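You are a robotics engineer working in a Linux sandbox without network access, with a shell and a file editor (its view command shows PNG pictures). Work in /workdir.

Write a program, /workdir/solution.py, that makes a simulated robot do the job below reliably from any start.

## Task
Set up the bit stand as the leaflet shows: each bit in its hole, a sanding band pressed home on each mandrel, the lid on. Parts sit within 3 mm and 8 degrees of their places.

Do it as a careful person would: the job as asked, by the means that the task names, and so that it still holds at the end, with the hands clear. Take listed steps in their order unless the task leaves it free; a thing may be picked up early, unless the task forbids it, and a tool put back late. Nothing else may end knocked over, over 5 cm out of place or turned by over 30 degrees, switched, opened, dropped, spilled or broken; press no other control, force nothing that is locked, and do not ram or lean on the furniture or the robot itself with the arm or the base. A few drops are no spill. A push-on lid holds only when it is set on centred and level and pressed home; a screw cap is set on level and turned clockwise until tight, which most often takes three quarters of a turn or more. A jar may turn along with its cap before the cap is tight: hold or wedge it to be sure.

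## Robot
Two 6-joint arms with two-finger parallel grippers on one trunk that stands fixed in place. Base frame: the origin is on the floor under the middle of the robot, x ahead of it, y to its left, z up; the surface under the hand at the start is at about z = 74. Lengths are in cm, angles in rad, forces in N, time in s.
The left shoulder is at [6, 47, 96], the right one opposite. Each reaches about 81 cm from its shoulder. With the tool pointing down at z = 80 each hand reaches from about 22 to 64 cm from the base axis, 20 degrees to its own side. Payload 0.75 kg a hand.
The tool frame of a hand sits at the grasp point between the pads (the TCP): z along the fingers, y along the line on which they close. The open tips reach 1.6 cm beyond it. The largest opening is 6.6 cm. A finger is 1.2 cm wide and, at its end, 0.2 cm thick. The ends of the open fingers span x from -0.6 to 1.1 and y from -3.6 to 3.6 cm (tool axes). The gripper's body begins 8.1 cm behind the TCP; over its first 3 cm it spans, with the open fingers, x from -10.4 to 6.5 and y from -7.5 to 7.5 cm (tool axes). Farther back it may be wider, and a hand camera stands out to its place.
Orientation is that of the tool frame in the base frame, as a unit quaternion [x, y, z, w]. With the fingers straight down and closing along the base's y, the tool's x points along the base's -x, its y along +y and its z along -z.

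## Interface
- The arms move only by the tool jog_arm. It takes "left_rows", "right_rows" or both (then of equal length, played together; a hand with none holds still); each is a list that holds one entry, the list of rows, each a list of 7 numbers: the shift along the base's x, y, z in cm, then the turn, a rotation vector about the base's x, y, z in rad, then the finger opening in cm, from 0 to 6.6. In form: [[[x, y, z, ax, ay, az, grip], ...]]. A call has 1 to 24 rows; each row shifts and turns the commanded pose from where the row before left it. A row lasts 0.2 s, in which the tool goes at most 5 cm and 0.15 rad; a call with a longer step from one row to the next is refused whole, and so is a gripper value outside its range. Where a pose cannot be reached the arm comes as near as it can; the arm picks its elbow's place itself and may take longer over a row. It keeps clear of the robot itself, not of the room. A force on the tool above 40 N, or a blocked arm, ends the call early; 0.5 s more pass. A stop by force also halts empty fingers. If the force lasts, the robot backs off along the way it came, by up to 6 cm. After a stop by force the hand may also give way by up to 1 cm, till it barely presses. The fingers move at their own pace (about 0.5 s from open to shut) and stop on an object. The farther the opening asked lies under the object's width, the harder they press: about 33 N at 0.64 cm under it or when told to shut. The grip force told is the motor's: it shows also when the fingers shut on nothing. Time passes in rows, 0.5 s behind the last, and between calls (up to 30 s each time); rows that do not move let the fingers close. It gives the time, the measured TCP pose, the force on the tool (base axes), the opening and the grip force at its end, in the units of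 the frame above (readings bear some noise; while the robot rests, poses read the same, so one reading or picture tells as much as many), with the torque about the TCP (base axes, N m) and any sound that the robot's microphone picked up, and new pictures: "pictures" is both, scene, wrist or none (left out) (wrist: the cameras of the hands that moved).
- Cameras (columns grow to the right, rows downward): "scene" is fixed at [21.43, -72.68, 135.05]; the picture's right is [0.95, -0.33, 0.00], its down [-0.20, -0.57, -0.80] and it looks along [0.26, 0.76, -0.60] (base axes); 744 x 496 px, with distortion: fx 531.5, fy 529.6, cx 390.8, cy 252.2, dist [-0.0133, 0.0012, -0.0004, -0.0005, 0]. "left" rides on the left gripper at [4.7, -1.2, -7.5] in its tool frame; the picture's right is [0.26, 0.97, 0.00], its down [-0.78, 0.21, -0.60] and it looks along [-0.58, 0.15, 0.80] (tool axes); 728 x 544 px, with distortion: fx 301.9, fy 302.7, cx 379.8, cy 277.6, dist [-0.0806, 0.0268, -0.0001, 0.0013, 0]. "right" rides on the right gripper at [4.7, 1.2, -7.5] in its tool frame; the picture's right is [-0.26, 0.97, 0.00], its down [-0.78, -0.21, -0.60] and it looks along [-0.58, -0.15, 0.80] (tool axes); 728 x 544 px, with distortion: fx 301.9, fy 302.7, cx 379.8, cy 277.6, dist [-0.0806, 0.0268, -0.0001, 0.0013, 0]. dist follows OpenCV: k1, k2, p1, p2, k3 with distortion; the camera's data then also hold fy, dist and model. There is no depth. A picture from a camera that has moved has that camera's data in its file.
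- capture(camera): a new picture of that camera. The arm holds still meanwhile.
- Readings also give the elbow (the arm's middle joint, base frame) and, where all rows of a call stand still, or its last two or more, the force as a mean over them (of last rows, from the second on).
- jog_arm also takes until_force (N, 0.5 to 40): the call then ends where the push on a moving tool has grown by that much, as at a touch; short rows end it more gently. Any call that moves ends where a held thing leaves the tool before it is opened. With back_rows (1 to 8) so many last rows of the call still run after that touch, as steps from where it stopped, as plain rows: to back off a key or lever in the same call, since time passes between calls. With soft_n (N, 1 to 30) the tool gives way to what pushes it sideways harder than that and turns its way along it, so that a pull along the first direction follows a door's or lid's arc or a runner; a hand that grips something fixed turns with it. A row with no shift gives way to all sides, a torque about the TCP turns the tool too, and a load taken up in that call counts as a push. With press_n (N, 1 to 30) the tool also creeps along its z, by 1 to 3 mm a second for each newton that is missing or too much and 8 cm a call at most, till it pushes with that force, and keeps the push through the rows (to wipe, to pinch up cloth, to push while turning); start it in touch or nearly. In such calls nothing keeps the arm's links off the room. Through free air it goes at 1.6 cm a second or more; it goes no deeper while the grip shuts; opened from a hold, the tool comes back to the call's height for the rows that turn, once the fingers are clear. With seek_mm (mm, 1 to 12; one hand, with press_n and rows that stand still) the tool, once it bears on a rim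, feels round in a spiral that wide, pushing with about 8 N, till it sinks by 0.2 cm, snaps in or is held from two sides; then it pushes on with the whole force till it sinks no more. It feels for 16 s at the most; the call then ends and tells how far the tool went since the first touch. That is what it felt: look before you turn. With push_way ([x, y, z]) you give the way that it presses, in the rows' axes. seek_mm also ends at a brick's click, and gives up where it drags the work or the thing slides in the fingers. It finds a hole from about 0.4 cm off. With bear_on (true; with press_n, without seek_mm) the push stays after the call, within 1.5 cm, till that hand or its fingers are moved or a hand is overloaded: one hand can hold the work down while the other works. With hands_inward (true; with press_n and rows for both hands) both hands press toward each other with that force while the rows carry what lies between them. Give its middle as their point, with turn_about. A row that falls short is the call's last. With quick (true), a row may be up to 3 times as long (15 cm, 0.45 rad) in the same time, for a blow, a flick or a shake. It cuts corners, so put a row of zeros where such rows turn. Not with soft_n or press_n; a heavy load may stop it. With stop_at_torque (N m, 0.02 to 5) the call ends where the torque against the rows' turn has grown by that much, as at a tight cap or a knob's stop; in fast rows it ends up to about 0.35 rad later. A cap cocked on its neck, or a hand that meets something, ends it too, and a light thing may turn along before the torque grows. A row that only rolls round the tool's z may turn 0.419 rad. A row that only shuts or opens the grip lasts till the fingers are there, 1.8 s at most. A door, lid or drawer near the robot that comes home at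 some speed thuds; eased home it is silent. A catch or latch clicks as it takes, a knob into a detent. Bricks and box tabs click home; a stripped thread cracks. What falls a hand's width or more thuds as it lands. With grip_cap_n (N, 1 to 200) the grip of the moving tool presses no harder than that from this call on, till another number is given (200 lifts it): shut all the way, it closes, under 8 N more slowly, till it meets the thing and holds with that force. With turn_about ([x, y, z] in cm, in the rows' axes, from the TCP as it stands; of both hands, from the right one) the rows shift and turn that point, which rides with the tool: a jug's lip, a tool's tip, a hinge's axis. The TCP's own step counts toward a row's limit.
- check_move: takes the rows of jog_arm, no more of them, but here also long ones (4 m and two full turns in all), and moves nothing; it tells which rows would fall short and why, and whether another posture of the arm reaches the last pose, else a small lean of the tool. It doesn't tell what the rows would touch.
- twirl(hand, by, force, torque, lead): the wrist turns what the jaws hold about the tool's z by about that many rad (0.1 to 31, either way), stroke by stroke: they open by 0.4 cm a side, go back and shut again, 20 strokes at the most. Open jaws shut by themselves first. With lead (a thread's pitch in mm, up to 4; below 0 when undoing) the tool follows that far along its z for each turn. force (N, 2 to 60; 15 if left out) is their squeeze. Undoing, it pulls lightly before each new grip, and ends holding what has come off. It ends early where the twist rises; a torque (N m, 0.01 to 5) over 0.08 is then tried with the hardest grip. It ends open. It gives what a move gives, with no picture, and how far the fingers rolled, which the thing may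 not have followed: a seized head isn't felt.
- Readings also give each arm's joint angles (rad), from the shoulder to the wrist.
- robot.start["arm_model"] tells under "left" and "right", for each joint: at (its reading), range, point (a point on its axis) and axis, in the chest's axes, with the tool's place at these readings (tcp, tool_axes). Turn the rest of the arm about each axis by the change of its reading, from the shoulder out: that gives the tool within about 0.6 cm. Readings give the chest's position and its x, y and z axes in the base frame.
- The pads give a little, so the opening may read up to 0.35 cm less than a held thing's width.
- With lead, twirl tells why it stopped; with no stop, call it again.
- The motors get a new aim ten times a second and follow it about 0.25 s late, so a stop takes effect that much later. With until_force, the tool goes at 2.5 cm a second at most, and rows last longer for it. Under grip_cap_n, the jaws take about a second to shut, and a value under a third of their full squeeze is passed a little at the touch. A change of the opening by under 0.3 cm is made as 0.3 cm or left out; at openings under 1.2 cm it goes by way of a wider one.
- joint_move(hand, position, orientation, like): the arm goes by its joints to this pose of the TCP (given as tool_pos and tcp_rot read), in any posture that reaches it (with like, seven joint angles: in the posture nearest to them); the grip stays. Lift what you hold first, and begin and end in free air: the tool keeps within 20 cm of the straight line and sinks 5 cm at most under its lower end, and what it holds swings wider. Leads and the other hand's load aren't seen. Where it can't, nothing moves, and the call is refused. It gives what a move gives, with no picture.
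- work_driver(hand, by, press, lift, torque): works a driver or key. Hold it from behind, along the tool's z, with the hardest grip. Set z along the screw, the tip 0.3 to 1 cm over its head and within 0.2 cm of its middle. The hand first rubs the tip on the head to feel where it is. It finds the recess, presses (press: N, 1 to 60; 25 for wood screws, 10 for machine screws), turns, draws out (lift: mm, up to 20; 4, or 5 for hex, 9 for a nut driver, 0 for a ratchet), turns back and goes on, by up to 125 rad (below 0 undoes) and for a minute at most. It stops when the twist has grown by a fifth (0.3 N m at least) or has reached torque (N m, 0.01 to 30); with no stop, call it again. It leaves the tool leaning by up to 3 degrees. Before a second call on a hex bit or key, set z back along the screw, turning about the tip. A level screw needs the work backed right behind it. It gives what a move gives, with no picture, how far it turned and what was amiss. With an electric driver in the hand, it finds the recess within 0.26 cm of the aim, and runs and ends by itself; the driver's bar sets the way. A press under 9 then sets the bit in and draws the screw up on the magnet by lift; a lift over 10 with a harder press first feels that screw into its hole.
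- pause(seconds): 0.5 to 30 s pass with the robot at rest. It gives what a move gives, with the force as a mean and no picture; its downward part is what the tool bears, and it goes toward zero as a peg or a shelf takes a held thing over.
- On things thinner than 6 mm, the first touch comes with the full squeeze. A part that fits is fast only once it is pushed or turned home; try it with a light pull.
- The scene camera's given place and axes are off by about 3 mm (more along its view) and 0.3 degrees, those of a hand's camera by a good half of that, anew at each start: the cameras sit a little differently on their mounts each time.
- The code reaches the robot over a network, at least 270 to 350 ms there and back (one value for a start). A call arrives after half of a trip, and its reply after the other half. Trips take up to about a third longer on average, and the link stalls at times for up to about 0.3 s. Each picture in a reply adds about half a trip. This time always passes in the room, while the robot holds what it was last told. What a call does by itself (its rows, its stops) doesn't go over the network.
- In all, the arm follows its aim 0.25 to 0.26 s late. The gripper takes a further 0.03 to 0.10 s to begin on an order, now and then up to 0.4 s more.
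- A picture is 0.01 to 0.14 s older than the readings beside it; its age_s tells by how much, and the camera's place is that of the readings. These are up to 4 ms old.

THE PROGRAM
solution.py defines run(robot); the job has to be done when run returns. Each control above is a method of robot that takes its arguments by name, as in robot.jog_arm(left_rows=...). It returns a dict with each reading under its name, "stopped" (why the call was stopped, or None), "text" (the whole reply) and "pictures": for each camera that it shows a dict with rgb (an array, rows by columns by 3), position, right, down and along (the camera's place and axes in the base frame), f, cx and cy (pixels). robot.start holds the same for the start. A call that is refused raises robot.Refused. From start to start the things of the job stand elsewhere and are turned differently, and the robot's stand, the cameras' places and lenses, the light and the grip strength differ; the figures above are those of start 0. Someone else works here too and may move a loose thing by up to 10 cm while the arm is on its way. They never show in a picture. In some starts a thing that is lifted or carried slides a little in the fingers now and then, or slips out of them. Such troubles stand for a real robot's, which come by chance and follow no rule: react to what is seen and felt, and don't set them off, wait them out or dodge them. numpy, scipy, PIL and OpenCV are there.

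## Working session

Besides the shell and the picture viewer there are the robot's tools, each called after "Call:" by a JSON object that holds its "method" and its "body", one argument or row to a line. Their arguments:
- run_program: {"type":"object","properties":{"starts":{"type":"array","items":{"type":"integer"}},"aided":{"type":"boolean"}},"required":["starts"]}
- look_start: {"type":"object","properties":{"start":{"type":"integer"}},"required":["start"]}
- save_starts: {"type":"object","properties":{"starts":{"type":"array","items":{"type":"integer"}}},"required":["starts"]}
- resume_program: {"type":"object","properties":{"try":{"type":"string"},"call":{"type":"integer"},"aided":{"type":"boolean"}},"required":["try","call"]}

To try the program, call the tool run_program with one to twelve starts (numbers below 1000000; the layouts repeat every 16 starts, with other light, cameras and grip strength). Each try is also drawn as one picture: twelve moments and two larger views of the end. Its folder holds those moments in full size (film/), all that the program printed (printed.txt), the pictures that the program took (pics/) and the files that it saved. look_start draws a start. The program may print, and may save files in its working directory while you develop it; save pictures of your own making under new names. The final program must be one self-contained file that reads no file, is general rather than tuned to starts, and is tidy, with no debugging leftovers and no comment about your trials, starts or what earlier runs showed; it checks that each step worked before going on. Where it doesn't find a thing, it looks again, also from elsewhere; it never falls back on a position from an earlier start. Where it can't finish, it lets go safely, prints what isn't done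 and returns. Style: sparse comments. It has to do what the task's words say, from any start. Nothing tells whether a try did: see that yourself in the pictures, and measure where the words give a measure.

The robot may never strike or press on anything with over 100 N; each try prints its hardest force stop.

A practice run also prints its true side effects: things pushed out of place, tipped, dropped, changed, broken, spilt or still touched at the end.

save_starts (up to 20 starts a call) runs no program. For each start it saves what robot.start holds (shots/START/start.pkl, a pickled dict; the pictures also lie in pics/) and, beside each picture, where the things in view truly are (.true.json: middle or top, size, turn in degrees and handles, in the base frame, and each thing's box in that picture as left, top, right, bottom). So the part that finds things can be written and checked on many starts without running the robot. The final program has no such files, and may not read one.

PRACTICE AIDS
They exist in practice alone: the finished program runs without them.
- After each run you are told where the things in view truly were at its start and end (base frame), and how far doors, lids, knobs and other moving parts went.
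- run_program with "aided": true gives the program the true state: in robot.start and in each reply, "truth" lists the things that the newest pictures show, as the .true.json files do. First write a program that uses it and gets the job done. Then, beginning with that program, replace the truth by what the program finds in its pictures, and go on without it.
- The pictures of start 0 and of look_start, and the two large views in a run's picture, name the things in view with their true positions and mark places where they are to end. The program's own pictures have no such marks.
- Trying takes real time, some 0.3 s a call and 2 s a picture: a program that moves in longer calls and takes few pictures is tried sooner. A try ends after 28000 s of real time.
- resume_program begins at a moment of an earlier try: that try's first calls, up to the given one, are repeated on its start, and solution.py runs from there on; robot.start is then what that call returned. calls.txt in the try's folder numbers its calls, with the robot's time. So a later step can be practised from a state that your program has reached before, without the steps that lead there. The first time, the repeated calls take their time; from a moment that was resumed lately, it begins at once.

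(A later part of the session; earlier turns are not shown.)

```bash
cd /workdir && cat src/h_handling.py
```

```text
# ---------------------------------------------------------------- picking and placing

GRIP_HEIGHT = {'mandrel': 3.1, 'flame': 2.9, 'carbide': 2.9, 'polisher': 2.9, 'brush': 3.5, 'band': 0.75, 'lid': 5.15}
BELLY = {'mandrel': 3.3, 'flame': 3.3, 'carbide': 3.35, 'polisher': 3.1, 'brush': 3.7}
GIRTH = {'mandrel': 0.36, 'flame': 0.34, 'carbide': 0.4, 'polisher': 0.55, 'brush': 0.55, 'band': 0.62, 'lid': 1.4}
STAGES = [(x, y) for x in (33, 37, 41, 45) for y in range(-32, 33, 4)]
CORNERS = np.array([[0.85, 0, 1.58], [-0.14, 0, 1.53]])
HEELS = {False: (np.array([1.02, 0, 0.7]), 0.193), True: (np.array([-0.45, 0, 0.68]), 0.35)}


def foot_first(thing, t, R):
    """A held thing's frame in the tool's axes. Until a band has been tried, either end can be its foot."""
    if not thing.keyed and R[2, 2] > 0:
        return t + BAND_LENGTH * R[:, 2], R @ np.diag([1.0, -1, -1])
    return t, R


class Grasp:
    """A tool orientation, and a point on the thing's axis that a point of the tool is to meet."""

    def __init__(self, arm, thing, R, height, on_tool, opening, cost, skew=0.0):
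        self.arm, self.thing, self.opening, self.cost, self.skew = arm, thing, opening, cost, skew
        self.height, self.on_tool = height, np.array(on_tool, float)
        self.planned, self.staged = (R, thing.yaw()), False

    def R(self):
        R, yaw = self.planned
        return R if self.thing.stands() else rz(wrap(self.thing.yaw() - yaw, np.pi)) @ R

    def point(self):
        return self.thing.at(self.height)

    def p(self):
        return self.point() - self.R() @ self.on_tool

    def lower(self, over=0.0, force=5.0, step=0.2):
        """Lowers the hand to a height over the grasp, and keeps it turned as planned."""
        return self.arm.sink(self.on_tool, self.point() + over * UP, force, step, steer=lambda: self.R() @ self.arm.pose()[1].T)

    def in_hand(self):
        t, R = self.thing.pose()
        return foot_first(self.thing, (t - self.p()) @ self.R(), self.R().T @ R)


class Planner(Scene):
    def grasps(self, arm, thing):
        if thing.stands():
            inverted = thing.axis()[2] < 0
            height, best = (0.5, 0.8) if inverted else (2.1, 0.1) if thing.wedged() else (GRIP_HEIGHT[thing.kind], 0.5)
            for turned, tilt in itertools.product(np.arange(-1.05, 1.06, 0.15), np.arange(0.2, 1.0, 0.08)):
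                azimuth = arm.heading(thing.at(0)) + turned
                oblique = thing.on('board') and np.sin(2 * (azimuth - thing.carrier.yaw())) ** 2  # a slot's corners are its weak spots
                yield Grasp(arm, thing, stance(azimuth, tilt, inverted), height, [0.42 - 0.12 * inverted, 0, 1.55],
                            3.2 if thing.kind == 'lid' else 2.0, 0.2 * abs(turned) + 0.6 * abs(tilt - best) + 0.3 * oblique)
            return
        for quarter, skew, tilt in itertools.product(range(4), (0, -0.35, 0.35), np.arange(0.06, 0.93, 0.06)):
            endwise = quarter % 2
            if skew and (endwise or not thing.colour):
                continue
            if thing.colour:
                height, level = BAND_LENGTH / 2, BAND_RADIUS
            else:
                height = LENGTH[thing.kind] / 2 if endwise else BELLY[thing.kind]
                level = REST[thing.kind][0] + REST[thing.kind][1] * height
            azimuth = thing.yaw() + quarter * np.pi / 2 + skew
            R = stance(azimuth, tilt)
            middle = rz(azimuth) @ [0.5 - 0.42 * tilt, 0, level - 0.03]
            for opening in (1.9, 1.4):
                yield Grasp(arm, thing, R, height, CORNERS[0] + middle @ R, opening + (LENGTH[thing.kind] - 0.76) * endwise,
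                            (0.5 if thing.colour else 1.5) * endwise + 1.9 - opening + 0.3 * abs(tilt - 0.6) + 3 * abs(skew), skew)

    def placings(self, arm, thing, t, R, goal, spare):
        """Hand poses that stand a thing, held at t and R, on a goal; each with its cost."""
        S = swing(R[:, 2], UP)
        straight = arm.heading(goal) - bearing(S[:, 2])
        turns = straight + np.arange(-0.9, 0.91, 0.15)
        if thing.kind == 'lid':
            turns = self.base.yaw() - bearing((S @ R)[:, 0]) + np.array([0, np.pi])
        for angle in turns if S[2, 2] < -0.5 - 0.12 * spare else ():
            tool = rz(angle) @ S
            ease = min(arm.ease(goal + h * UP - tool @ t, tool) for h in (0, 4))
            if ease > 0.4 * spare - 0.3:
                yield 1 - ease + 0.25 * abs(wrap(angle - straight)) + self.whim(), goal - tool @ t, tool

    def best_placing(self, arm, thing, t, R, goal, blocks, spare=0):
        """With spare, it leaves a margin for a hold that turns out otherwise than planned."""
        best = None
        for cost, p, tool in sorted(self.placings(arm, thing, t, R, goal, spare), key=lambda c: c[0]):
            if best and cost > best[0]:
                break
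            room = self.room(p, tool, 1.6, blocks)
            cost += 2 * max(0.25 - room, 0)
            if room > 0.15 * spare - 0.15 and (best is None or cost < best[0]):
                best = cost, p, tool
        return best

    def feasible(self, thing, arms):
        """The grasps that are in reach and have room, cheapest first."""
        blocks = self.blocks([thing, thing.carrier] if thing.on('mandrel') else [thing])
        options = [(g.cost + 1 - ease + self.whim(), g) for arm in arms for g in self.grasps(arm, thing)
                   for ease in [min(arm.ease(g.p() + h * UP, g.R()) for h in (0, 4))] if ease > 0]
        return ((cost, g) for cost, g in sorted(options, key=lambda c: c[0]) if self.room(g.p(), g.R(), g.opening, blocks) > 0)

    def plan(self, thing, goal, without=()):
        """The cheapest grasp that one hand can both take and set down on the goal, with its cost."""
        blocks, best, known = self.blocks([thing, *without]), (np.inf, None), {}
        for cost, grasp in self.feasible(thing, self.arms):
            if cost > best[0]:
                break
            t, R = grasp.in_hand()
            key = grasp.arm, *np.round(R[:, 2] if thing.kind != 'lid' else R.ravel(), 2)
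            if key not in known:
                known[key] = self.best_placing(grasp.arm, thing, t, R, goal, blocks, 1)
            if known[key] and cost + known[key][0] < best[0]:
                best = cost + known[key][0], grasp
        return best

    def stagings(self, arm, thing, t, R, up):
        """Hand poses that lay a held thing on the bare table, easiest first; each with the thing as it then lies.
        up is the tool's direction that was up when it took the thing. Without it, the thing is stood on its foot."""
        axis = R[:, 2]
        S = swing(axis, UP)
        if up is not None and (thing.kind in HEADS or axis @ up < 0.7):
            S = swing(up - 0.3 * UP - (up - 0.3 * UP) @ axis * axis, UP)
        V = thing.shape(UP).V @ R.T + t
        height = TABLE - (np.vstack([V, CORNERS]) @ S[2]).min()
        blocks, options = self.blocks([thing]), []
        for spot, turned in itertools.product(STAGES, np.arange(-1.5, 1.6, 0.3)):
            tool = rz(arm.heading(np.r_[spot, 0]) + turned - bearing(S[:, 2])) @ S
            p = np.r_[spot - (tool @ t)[:2], height]
            ease = min(arm.ease(p + h * UP, tool) for h in (0, 4))
            if ease > 0.2:
                options.append((1 - ease + 0.1 * abs(turned) + 0.01 * norm(spot - thing.at(0)[:2]), p, tool))
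        for _, p, tool in sorted(options, key=lambda c: c[0]):
            points = V[::2] @ tool.T + p
            if self.gaps(points, blocks)[0].min() > 2.5 and points[:, 0].min() > NEAR and self.room(p, tool, 2.4, blocks) > 0:
                laid = copy.copy(thing)
                laid.put(p + tool @ t, tool @ R, None)
                yield p, tool, laid

    def best_staging(self, arm, thing, t, R, up, goal, without):
        """A staging from which the thing can well be brought to the goal, with its cost."""
        best = np.inf, None
        for p, tool, laid in itertools.islice(self.stagings(arm, thing, t, R, up), 0, 300, 3):
            cost = self.plan(laid, goal, [thing, *without])[0]
            if cost < best[0]:
                best = cost, (p, tool)
            if cost < 0.35:
                break
        return best

    def choose(self, thing, goal, without):
        """A grasp that leads to the goal, directly or by way of a staging."""
        cost, grasp = self.plan(thing, goal, without)
        if cost < 1.0:
            return grasp
        for _, other in itertools.islice(self.feasible(thing, self.arms), 0, 24, 4):
            if self.best_staging(other.arm, thing, *other.in_hand(), other.R()[2], goal, without)[0] < cost - 0.4:
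                other.staged = True
                return other
        if grasp is None:
            raise Trouble(f'no hand can get at the {thing}')
        return grasp


class Handler(Planner):
    def sight_before_grasp(self, grasp, first):
        arm, thing = grasp.arm, grasp.thing
        view = self.look(arm)[0]
        if thing.on('mandrel'):
            score = self.align(self.clear_of(view, thing), thing, 0.15)
        elif thing.sunk:
            if not self.register(view, thing.carrier, 14 * first, first):
                raise Trouble(f'the {thing.carrier} has moved')
            self.peer(view, arm)
            score = thing.pinpoint(self.clear_of(view, thing))
        elif thing.kind == 'lid':
            if first:
                seen = spot_knob(view, lambda middle: view.on_plane(middle, thing.at(KNOB_TOP - 0.6)[2])[0] - (KNOB_TOP - 0.6) * UP)
                if seen is None or norm(seen - thing.at(0)) > 2:
                    raise Trouble('the lid is not where it was')
                thing.put(seen, thing.pose()[1], None)
            t, score = fit_knob(view, thing.at(0), 0.15)
            thing.put(t, thing.pose()[1], None)
        else:
            if first:
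                seen = thing.colour and self.spot_band(view, thing.colour)
                if seen and norm(seen.middle() - thing.middle()) < 1.8:
                    thing.move_over(seen.middle())
                else:
                    thing.follow(view, 27)
                thing.trace(view, 0.15)
                self.align(view, thing, 0.4)
            thing.follow(view, 12)
            score = thing.trace(view, 0.15)[0]
        if score < (0.5 if thing.colour and not thing.stands() else 0.3):
            raise Trouble(f'the {thing} is not where it was')

    def settle(self, grasp):
        """Sets the open fingers down round a lying thing. The touch tells how high the hand truly is."""
        arm = grasp.arm
        for _ in range(4):
            if not grasp.lower(-1.0, 4.0):
                arm.bias[2] += np.clip(grasp.point()[2] - arm.point(grasp.on_tool)[2], -0.25, 1)
            self.sight_before_grasp(grasp, False)
            miss = grasp.point() - arm.point(grasp.on_tool)
            if norm(miss) < 0.22:
                return
            arm.rise(1.2)
        raise Trouble(f'the fingers do not get round the {grasp.thing}')

    def straddle(self, grasp):
        """Lowers the open fingers round a standing thing. One that stands in a hole must not be pushed aside as they shut."""
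        arm, thing = grasp.arm, grasp.thing
        for k in range(4):
            grasp.lower()
            if thing.sunk:
                self.sight_before_grasp(grasp, False)
            arm.centre(grasp.on_tool, grasp.point())
            if norm(grasp.point() - arm.point(grasp.on_tool)) < 0.22 + 0.04 * k:
                return
            arm.rise(1.4)
        raise Trouble(f'the fingers do not get round the {thing}')

    def approach(self, grasp):
        arm, thing = grasp.arm, grasp.thing
        arm.grip = grasp.opening
        self.travel(arm, grasp.p() + 4.5 * UP, grasp.R())
        self.sight_before_grasp(grasp, True)
        S = grasp.R() @ arm.pose()[1].T
        if norm(rotvec(S)) > 0.04:
            arm.swivel(S, grasp.on_tool)
            arm.rise(0)
        grasp.lower(thing.model()[1][:, 2].max() + 0.4 - grasp.point()[2] if thing.stands() else 1.1, step=0.3)
        self.sight_before_grasp(grasp, False)
        if thing.stands():
            self.straddle(grasp)
        else:
            self.settle(grasp)

    def clasp(self, grasp):
        """Shuts the fingers, and tells whether they hold the thing. A bit that is wedged askew in its hole seems too wide."""
        arm, girth = grasp.arm, GIRTH[grasp.thing.kind]
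        if grasp.thing.wedged():
            return arm.set_grip(0, grip_cap_n=200) > 0.2
        for force in (8, 8) if grasp.opening > 4 else (24,) if 0.5 < girth < 1 else (12, 12, 200):
            width = arm.set_grip(0, grip_cap_n=force)
            if grasp.thing.sunk and force == 12 and width > girth + 0.21 + 0.5 * self.unrest:
                return False
        return width >= girth and not self.link.reply['stopped']

    def pick(self, grasp):
        arm, thing = grasp.arm, grasp.thing
        self.approach(grasp)
        holds, wedged = self.clasp(grasp), thing.wedged()
        thing.tugs += bool(thing.sunk)
        if not holds:
            arm.set_grip(grasp.opening)
            arm.lift(3)
            raise Trouble(f'the fingers got no good hold of the {thing}')
        before = copy.copy(thing)
        thing.put(*thing.pose(), arm)
        if grasp.skew or thing.tugs > 1:
            S = swing(thing.R[:, 2], thing.R[:, 2] * [1, 0, 1])
            thing.t, thing.R = thing.t + grasp.height * (thing.R - S @ thing.R)[:, 2], S @ thing.R
        thing.t[1] -= (thing.t + thing.R[:, 2] * grasp.height)[1]
        thing.t, thing.R = foot_first(thing, thing.t, thing.R)
        thing.sunk, arm.held, arm.taken, arm.up, arm.setbacks = 0.0, thing, (thing.t, thing.R), arm.pose()[1][2], 0
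        if self.loose.get(thing.name) is thing:
            del self.loose[thing.name]
        self.draw_out(arm, before, wedged)
        thing.tugs = 0

    def draw_out(self, arm, before, wedged):
        """Lifts what has just been grasped, and puts it back if its holder comes along."""
        thing, start, stuck = arm.held, arm.point(TIP), False
        if before.on('mandrel'):
            self.watch(arm, before.carrier.at(FLANGE))
            arm.lift(1.05, 0.3)
            stuck = self.has_risen(before.carrier, self.other(arm), (arm.point(TIP) - start)[2], thing)
            if not stuck:
                arm.climb(start + 2.2 * UP, 0.3)
        elif wedged:
            inward = unit((before.carrier.at(before.hole, 0) - before.at(0)) * [1, 1, 0] + 1e-6)
            arm.shift(2 * inward, 3 * UP, step=1.1)
            stuck = not self.work_loose(arm, before.carrier, start, 2.2, 0)
        elif before.sunk:
            arm.lift(0.8, 0.35)
            stuck = not all(self.work_loose(arm, before.carrier, start, height, 3) for height in (0.8, 2.2))
        else:
            arm.lift(2.2)
        self.check_hold(arm)
        if stuck:
            arm.sink(TIP, start + 0.15 * UP)
            self.release(arm)
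            vars(thing).update(vars(before))
            arm.lift(3)
            raise Trouble(f'the {before.carrier} came up with the {thing}')

    def work_loose(self, arm, holder, start, height, rocks):
        """Draws a bit up by a height, and rocks it while its holder hangs on. Tells whether the holder stayed down."""
        bias = arm.bias
        for k in range(rocks + 1):
            if k:
                arm.rock(arm.held.t + arm.held.R[:, 2])
            arm.climb(start + height * UP)
            down = self.register(self.look(arm)[0], holder, 24 * (k > 0 or not rocks)) and bias[2] - arm.bias[2] < 0.44 * height
            arm.bias = bias
            self.check_hold(arm)
            if down:
                return True
        return False

    def has_risen(self, mandrel, watcher, height, band):
        view = self.look(watcher)[0]
        self.register(view, self.base, 12)
        view, scores = self.clear_of(view, mandrel).masked([band]), []
        for rise in (0, height / 2, height):
            probe = copy.copy(mandrel)
            probe.t, probe.sunk = probe.t + rise * UP, probe.sunk - rise
            scores.append(probe.refine([view], [0.02, 0.02, 0.01 + 0.15 * rise, 0.02, 0.02, 0], 0.8, reaches=(3, 2, 1.5)))
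        return max(scores[1:]) > scores[0] + 0.05

    @staticmethod
    def check_hold(arm):
        if arm.width() < 0.15:
            raise Trouble(f'the {arm.held} has slipped out of the fingers')

    def release(self, arm):
        arm.set_grip(min(max(arm.width() + 1.1, 1.6), WIDE))
        arm.held = None

    def set_aside(self, arm, goal, without):
        thing = arm.held
        holds = (thing.t, thing.R, arm.up), (*arm.taken, arm.up), (thing.t, thing.R, None)
        pose = (self.best_staging(arm, thing, *holds[0], goal, without)[1]
                or next((staging for hold in holds for staging in self.stagings(arm, thing, *hold)), ())[:2])
        if not pose:
            raise Trouble(f'there is no place to lay the {thing} down')
        p, R = pose
        self.travel(arm, p + 2 * UP, R)
        arm.sink(np.zeros(3), p - UP, 3.5, 0.25)
        thing.put(*thing.pose(), None)
        self.loose[thing.name] = thing
        self.release(arm)
        arm.lift(3)

    def watch(self, arm, point):
        """Brings the other hand's camera to where it sees, from the side, what a hand does at a point."""
        p, R = arm.pose()
        avoid = np.vstack([self.cloud(arm, p + h * UP, R) for h in (-3, 0, 3)])
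        watcher, holes = self.other(arm), np.array([self.base.at(hole, DECK) for hole in BACK_ROW + FRONT_ROW])

        def merit(p, S, ray, distance):
            shown = (np.abs(watcher.lens.pix((holes - p) @ S) - [364, 130]) < [320, 110]).all(1).mean()
            return abs(ray @ R[:, 1]) + 0.6 * shown - 0.025 * distance - 3 * max(0.5 + ray[2], 0)

        self.vantage(watcher, point, merit, (19, 21, 23, 26, 30), avoid=avoid)

    @staticmethod
    def measure_band(arm, views):
        """Finds by its colour how a held band has slid and turned between the fingers, then fits its outline."""
        band, (t, R), (p, S) = arm.held, arm.taken, arm.pose()
        slides = box(np.linspace(-0.8, 0.4, 13), [0], np.linspace(-0.6, 0.6, 9))
        middles, best = t + R[:, 2] * BAND_LENGTH / 2 + slides, []
        band.t, band.R = t, R
        for angle in np.linspace(-0.7, 0.7, 15):
            axes = np.tile(S @ ry(angle) @ R[:, 2], (len(slides), 1))
            merit = sum(colour_match(view, band, p + middles @ S.T, axes) for view in views) - 0.1 * norm(slides)
            best.append((merit.max() - 0.3 * abs(angle), middles[merit.argmax()], ry(angle) @ R))
        _, middle, band.R = max(best, key=lambda b: b[0])
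        band.t = middle - band.R[:, 2] * BAND_LENGTH / 2
        return band.refine(views, [0.12, 0.03, 0.12, 0.03, 0.06, 0.03], BAND_LENGTH / 2, S, (4, 3, 2, 1.5, 1.5))

    @staticmethod
    def measure_bit(arm, views):
        """Fits a held bit where it last was, and from other guesses if it has slid."""
        thing, (t, R), fits = arm.held, arm.taken, []
        pivot = BELLY[thing.kind] - 0.2
        slides = [(t + pivot * R[:, 2] + (slid - pivot) * ry(angle) @ R[:, 2], ry(angle) @ R)
                  for angle, slid in itertools.product((0, -0.2, 0.2, -0.45, 0.45), (0, -0.3, 0.3))]
        for thing.t, thing.R in [(thing.t, thing.R)] * 2 + slides:
            score = thing.refine(views, [0.15, 0.03, 0.15, 0.04, 0.1, 0.04], pivot, arm.pose()[1],
                                 (8, 6, 4, 3, 2, 1.5) if fits else (4, 3, 2, 1.5))
            turned = thing.R[:, 2] - R[:, 2]
            fits.append((score - 0.25 * norm(turned) - 0.15 * norm(thing.t - t + pivot * turned) - 0.04 * (len(fits) > 1),
                         score, thing.t, thing.R))
            if len(fits) > 1 and max(f[1] for f in fits) > 0.75:
                break
        _, thing.score, thing.t, thing.R = max(fits, key=lambda f: f[0])
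        return thing.score

    def both_views(self, arm, search):
        """Views of the base from a hand that holds something and from the other. The first may show too little of it."""
        views = self.look(arm, self.other(arm))
        self.check_hold(arm)
        if not self.register(views[1], self.base, search):
            raise Trouble('the base is not where it was')
        self.register(views[0], self.base, search)
        return views

    def inspect(self, arm, search=0, mandrel=None):
        """Measures the held thing, and a mandrel under it, against the base with both cameras."""
        thing, views = arm.held, self.both_views(arm, search)
        t, R = self.base.pose()
        for view in views:
            self.peer(view, arm)
            view.solids.append(ConvexHull(slab(7.15, 3.75, (0, DECK - 0.05)) @ R.T + t).equations)
        own, side = (self.clear_of(v, thing) for v in views)
        score = (self.measure_band if thing.colour else self.measure_bit)(arm, [own, side])
        if thing.colour and thing.exposure(side) > 0.3:
            score = min(score, copy.copy(thing).refine([side], np.zeros(6), 0, reaches=[1.5]))
        if score < 0.25:
            raise Trouble(f'the two cameras do not agree about the {thing}')
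        if mandrel:
            mandrel.plant(self.base, mandrel.hole)
            views = [self.clear_of(v, mandrel).masked([thing]) for v in views]
            mandrel.score = mandrel.refine(views, [0.01, 0.01, 0.005, 0.015, 0.015, 0], 0.8, reaches=(3, 2, 1.5, 1.5))
            if mandrel.score < 0.5:
                mandrel.plant(self.base, mandrel.hole)
        return score

    def carry(self, arm, goal, over, without=()):
        """Takes the held thing to a height over its goal, and has the other hand watch."""
        thing = arm.held
        _, p, R = self.best_placing(arm, thing, thing.t, thing.R, goal, self.blocks(without))
        self.travel(arm, p + over * UP, R)
        self.watch(arm, goal + (over - 1.5) * UP)

    def line_up(self, arm, goal, mandrel=None):
        """Brings the held thing upright over a goal, and measures it there."""
        thing = arm.held
        for _ in range(5):
            if thing.axis()[2] < np.cos(0.04):
                S = swing(thing.axis(), UP)
                R = S @ arm.pose()[1]
                if thing.axis()[2] < np.cos(0.3) or arm.ease(goal() - R @ thing.t, R) < -0.4:
                    raise Trouble(f'the {thing} has turned in the fingers')
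                arm.swivel(S, thing.t)
                arm.rise(max(goal()[2] + 2.2 - thing.at(0)[2], 0))
            arm.sink(thing.t, goal() + 1.3 * UP)
            self.inspect(arm, 0, mandrel)
            if thing.axis()[2] > np.cos(0.05) and norm((thing.at(0) - goal())[:2]) < 0.35:
                return
            arm.rise(0.8)

    def insert(self, arm, hole):
        thing = arm.held
        mouth = lambda: self.base.at(hole, DECK)
        self.carry(arm, mouth() - 1.2 * UP, 3.7)
        self.inspect(arm, 12)
        for k in range(6):
            self.line_up(arm, mouth)
            arm.sink(thing.t, mouth() + 0.25 * UP)
            if norm((thing.at(0) - mouth())[:2]) < 0.12 + 0.01 * k:
                arm.sink(thing.t, mouth() - 0.5 * UP)
                self.inspect(arm)
                off = thing.at(0) - mouth()
                if off[2] < -0.25 and norm(off[:2]) < -0.6 * off[2]:
                    break
            arm.rise(2.0)
        else:
            raise Trouble(f'the {thing} does not go into its hole')
        arm.sink(thing.t, mouth() - (BORE_DEPTH - 0.4) * UP, 8)
        self.release(arm)
        thing.plant(self.base, hole)
        arm.lift(2.0)

    def sleeve(self, arm, mandrel):
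        band = arm.held
        top = lambda: mandrel.at(LENGTH['mandrel'])
        self.carry(arm, mandrel.at(FLANGE - 0.15), 3.9, [mandrel])
        self.inspect(arm, 12, mandrel)
        if mandrel.score < 0.4 and not arm.setbacks:
            raise Trouble(f'no mandrel is to be seen under the {band}')
        for _ in range(4):
            self.line_up(arm, top, mandrel)
            if arm.sink(band.t, top() - 0.55 * UP, 3.0, 0.12, 14):
                break
            arm.rise(2.0)
        else:
            raise Trouble(f'the {band} does not go onto its mandrel')
        arm.sink(band.t, top() - 1.0 * UP, 5.0)
        self.release(arm)
        band.put(mandrel.at(FLANGE), mandrel.pose()[1], mandrel)
        arm.lift(2.5)

    def measure_lid(self, arm, search=0):
        """Measures the lid while it is high enough for its edges not to be taken for the base's."""
        lid, views = arm.held, self.both_views(arm, search)
        lid.score = lid.refine(views, [0.15, 0.15, 0.15, 0.04, 0.04, 0.04], GRIP_HEIGHT['lid'], reaches=(24, 16, 12, 8, 6, 4, 3, 2, 1.5))
        return lid.score

    def squaring(self, lid):
        """The turn that makes the lid level and square with the base."""
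        S = swing(lid.axis(), UP)
        return rz(wrap(self.base.yaw() - bearing(S @ lid.pose()[1][:, 0]), np.pi)) @ S

    def cover(self, arm):
        lid = arm.held
        seat = lambda height=0.0: self.base.at(SEAT + height)
        self.carry(arm, seat(), 5.5)
        for k in range(8):
            self.measure_lid(arm, 12)
            for _ in range(3):
                if norm(rotvec(self.squaring(lid))) > 0.012:
                    arm.swivel(self.squaring(lid), lid.t)
                    arm.rise(seat(5.5)[2] - lid.at(0)[2])
            arm.sink(lid.t, seat(4.0), steer=lambda: self.squaring(lid))
            self.measure_lid(arm)
            arm.sink(lid.t, seat(1.1), steer=lambda: self.squaring(lid))
            if arm.sink(lid.t, seat(0.35), 3.5, 0.12, 20, lambda: self.squaring(lid)):
                break
            arm.rise(4.5)
        else:
            raise Trouble('the lid does not go over the deck')
        arm.sink(lid.t, seat(-0.5), 4.0)
        arm.press(lid.t + GRIP_HEIGHT['lid'] * lid.R[:, 2], 12)
        self.release(arm)
        lid.put(seat(), self.base.pose()[1], self.base)
        arm.lift(3)

    def press_band(self, band):
        """Presses on a seated band with the flat of the shut fingers."""
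        top, blocks, options = band.at(BAND_LENGTH), self.blocks([band, band.carrier]), []
        for arm, over, slope, turned in itertools.product(self.arms, HEELS, np.arange(0.2, 0.5, 0.04), np.arange(-1.2, 1.21, 0.15)):
            heel, taper = HEELS[over]
            R = stance(arm.heading(top) + turned, np.pi / 2 - slope - taper, over)
            ease = min(arm.ease(top + h * UP - R @ heel, R) for h in (0, 4))
            if ease > 0.2:
                options.append((4 * slope - ease + 0.2 * abs(turned) + 0.01 * norm(arm.point(TIP) - top) + 0.2 * over + self.whim(), arm, heel, R))
        for _, arm, heel, R in sorted(options, key=lambda c: c[0]):
            if self.room(top - R @ heel, R, 0, blocks) > 0.3:
                break
        else:
            raise Trouble(f'there is no room to press the {band}')
        arm.grip = 0
        self.travel(arm, top + 3 * UP - R @ heel, R)
        for height in (1.2, -0.5):
            view = self.look(arm)[0]
            found, view = self.register(view, self.base, 12), self.clear_of(view, band)
            if not (self.align(view, band, 0.15) > 0.5 if band.exposure(view) > 0.4 else found):
                raise Trouble(f'the {band} is not where it was')
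            arm.sink(heel, band.at(BAND_LENGTH) + height * UP, 3.0, 0.2)
        arm.press(heel, 21)
        miss = arm.point(heel) - band.at(BAND_LENGTH)
        arm.lift(3)
        if not self.link.snapped and (miss[2] < -0.6 or norm(miss[:2]) > 0.5):
            raise Trouble(f'the fingers slid off the {band}')
```

```bash
cd /workdir && cat src/i_job.py
```

```text
# ---------------------------------------------------------------- the job

PLAN = ([('mandrel', hole) for hole in BACK_ROW] + list(zip(BAND_ORDER, BACK_ROW)) + list(zip(BIT_ORDER, FRONT_ROW))
        + [('lid', None)])


class Job(Handler):
    def __init__(self, robot):
        super().__init__(robot)
        self.done, self.checked, self.fast, self.wanted = {}, set(), set(), None

    def source(self, name):
        """The thing to work on next: a held or a loose one before one that stands in a holder."""
        free = [t for t in self.things if t.name == name and t not in self.done.values()]
        for thing in free:
            if thing.carrier in self.arms:
                return thing
        stock = sorted((t for t in free if t.sunk or t.on('mandrel')), key=lambda t: t.on('board'))
        return stock[0] if stock and name not in self.loose else self.study(name)

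    def fetch(self, thing, goal, without=()):
        """Gets a thing into a hand that can set it on the goal, and gives that hand."""
        for _ in range(4):
            arm, staged = thing.carrier, False
            if arm not in self.arms:
                self.wanted = thing
                grasp = self.choose(thing, goal, without)
                self.pick(grasp)
                arm, staged = grasp.arm, grasp.staged
            if not staged and self.best_placing(arm, thing, thing.t, thing.R, goal, self.blocks(without)):
                return arm
            self.set_aside(arm, goal, without)
            thing = self.source(thing.name)
        raise Trouble(f'no hand gets a fit hold of the {thing}')

    def shown(self, thing, view):
        """Whether a view shows a thing at its place on the stand."""
        view, probe = self.clear_of(view, thing), copy.copy(thing)
        if thing.kind == 'lid':
            t, score = fit_knob(view, thing.at(0), 0.15)
            return score > 0.55 and norm(np.cross(t - thing.at(0), unit(thing.at(KNOB_TOP) - view.o))) < 0.25
        if thing.tugs:
            return thing.exposure(view) > 0.4 and probe.pinpoint(view) > 0.55 and norm(probe.middle() - thing.middle()) < 0.9
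        sigma = [0.1, 0.1, 0.06, 0.03, 0.03, 0] if thing.colour else [0.02, 0.02, 0.02, 0.03, 0.03, 0]
        score = probe.refine([view], sigma, 0.8, reaches=(4, 3, 2, 1.5))
        if thing.exposure(view) < 0.4 or norm(probe.middle() - thing.middle()) > 0.35:
            return False
        if thing.colour:
            return score > 0.6 and tinted(view, thing.colour)[view.cover(*probe.model(), 0) > view.hidden].mean() > 0.35
        return score > 0.5

    def confirm(self, thing, holder=None):
        """Looks whether a thing is in its place on the stand or another holder: first as the hands are, then from elsewhere."""
        holder = holder or self.base
        point = thing.at(KNOB_TOP) if thing.kind == 'lid' else thing.middle()
        free = sorted((arm for arm in self.arms if not arm.held), key=lambda arm: norm(point - arm.shoulder))
        near = [arm for arm in free if norm(arm.point(TIP) - point) < 22]
        if near and any(self.register(view, holder) and self.shown(thing, view) for view in self.look(*near)):
            return True
        for aside in (0.5, -0.5, 0):
            self.view_from(free[0], point, (19, 22, 26), aside, 1.0)
            view = self.look(free[0])[0]
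            if not self.register(view, holder, 12):
                self.refind(holder, free[0])
            elif self.shown(thing, view):
                return True
        return False

    def mislay(self, thing):
        """Notes that a thing is not where it should be, and so lies about somewhere near."""
        self.done = {step: t for step, t in self.done.items() if t is not thing}
        thing.put(np.r_[thing.at(0)[:2], TABLE], ry(np.pi / 2) if thing.kind != 'lid' else rz(thing.yaw()), None)
        thing.sunk, thing.keyed = 0.0, thing.kind != 'band'
        self.loose[thing.name] = thing

    def expect(self, thing):
        if not self.confirm(thing):
            self.mislay(thing)
            raise Trouble(f'the {thing} is not in its place')

    def find_standing(self, bit):
        """Looks whether a loose bit has dropped into an empty hole near it."""
        for holder, holes in ((self.base, BACK_ROW + FRONT_ROW), (self.board, SLOTS)):
            holes = [hole for hole in holes if norm(holder.at(hole, 0) - bit.at(0)) < (8 if bit.tugs and hole == bit.hole else 2.5)
                     and not any(t.sunk and t.carrier is holder and t.hole == hole for t in self.things)]
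            for hole in holes:
                lying = copy.copy(bit)
                bit.plant(holder, hole)
                if self.confirm(bit, holder):
                    del self.loose[bit.name]
                    return
                vars(bit).update(vars(lying))

    def put_bit(self, kind, hole):
        bit = self.source(kind)
        if not (bit.on('base') and bit.sunk and bit.hole == hole):
            arm = self.fetch(bit, self.base.at(hole, DECK - 1.2))
            bit = arm.held
            self.insert(arm, hole)
        return bit

    def put_band(self, colour, hole):
        mandrel = self.done['mandrel', hole]
        for _ in range(8):
            band = self.source(colour)
            if band.carrier is not mandrel or band.axis()[2] < 0:
                arm = self.fetch(band, mandrel.at(FLANGE - 0.15), [mandrel])
                band = arm.held
                if arm.setbacks:
                    self.expect(mandrel)
                self.sleeve(arm, mandrel)
                if not self.confirm(band):
                    self.mislay(band)
                continue
            if not self.link.snapped and colour not in self.fast:
                self.press_band(band)
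            if self.link.snapped or colour in self.fast:
                self.fast.add(colour)
                self.link.snapped = False
                return band
            band.flip()  # it only snaps on with one end first
            band.keyed = True
        raise Trouble(f'the {colour} band does not go home')

    def put_lid(self):
        arm = self.fetch(self.source('lid'), self.base.at(SEAT))
        lid = arm.held
        self.cover(arm)
        return lid

    def do(self, step):
        name, hole = step
        for arm in self.arms:
            if arm.held and (arm.held.name != name or arm.setbacks > 1 + (name in HEADS)):
                self.set_aside(arm, self.base.at(DECK + 1), [])
        self.done[step] = (self.put_lid() if name == 'lid' else self.put_band(name, hole) if name in BAND_ORDER
                           else self.put_bit(name, hole))

    def advance(self):
        """Checks the last step's result, or all of them before the lid goes on, and does the next step."""
        step = next((step for step in PLAN if step not in self.done), None)
        for thing in self.done.values():
            if thing not in self.checked:
                self.expect(thing)
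                self.checked.add(thing)
        if step:
            self.do(step)
            self.checked.discard(self.done[step])
            if len(self.done) == len(PLAN) - 1:
                self.checked -= {t for t in self.done.values() if t.kind != 'mandrel'}
        return step

    def recover(self):
        """Gets the hands clear, and finds out anew where the holders are."""
        for arm in self.arms:
            if arm.held and arm.width() < 0.15:
                self.mislay(arm.held)
                arm.held = None
            if arm.point(TIP)[2] < TABLE + 9:
                arm.lift(4)
            if arm.held:
                arm.setbacks += 1
                self.park(arm, True)
        free = [arm for arm in self.arms if not arm.held]
        if self.surveyed:
            self.refind(self.base, free[0])
            if self.left in free and any(t.on('board') or t.kind in HEADS and not t.sunk for t in self.things):
                self.refind(self.board, self.left)
            if self.right in free and self.loose:
                with contextlib.suppress(Trouble):
                    self.refind(self.tray, self.right)
            for thing in self.things:
                doubtful = thing.on('mandrel') or thing.sunk and thing is self.wanted
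                if doubtful and thing not in self.done.values() and not self.confirm(thing, thing.carrier if thing.sunk else None):
                    self.mislay(thing)
                if thing.kind in HEADS and self.loose.get(thing.name) is thing:
                    self.find_standing(thing)

    def attempt(self, action):
        for k in range(12):
            try:
                self.unrest = 0.08 * min(k, 7)
                if k:
                    self.recover()
                return action()
            except Trouble as trouble:
                print(f'Trying again: {trouble}.')
                last = trouble
        raise last

    def work(self):
        self.attempt(self.calibrate)
        self.attempt(self.survey)
        for _ in range(len(PLAN) + 8):
            if not self.attempt(self.advance):
                return

    def leave(self):
        """Sets down what is still held, and takes the hands away."""
        for arm in self.arms:
            with contextlib.suppress(Trouble):
                if arm.point(TIP)[2] < TABLE + 9:
                    arm.lift(4)
                if arm.held and arm.width() > 0.15:
                    self.set_aside(arm, self.base.at(DECK), [])
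        for arm in self.arms:
            with contextlib.suppress(Trouble):
                self.park(arm)


def run(robot):
    job = Job(robot)
    try:
        job.work()
    except Trouble as trouble:
        print(f'Stopping: {trouble}.')
    job.leave()
    undone = [name for name, hole in PLAN if job.done.get((name, hole)) not in job.checked]
    print(f'Not done: {", ".join(undone)}.' if undone else 'The bit stand is set up.')
```

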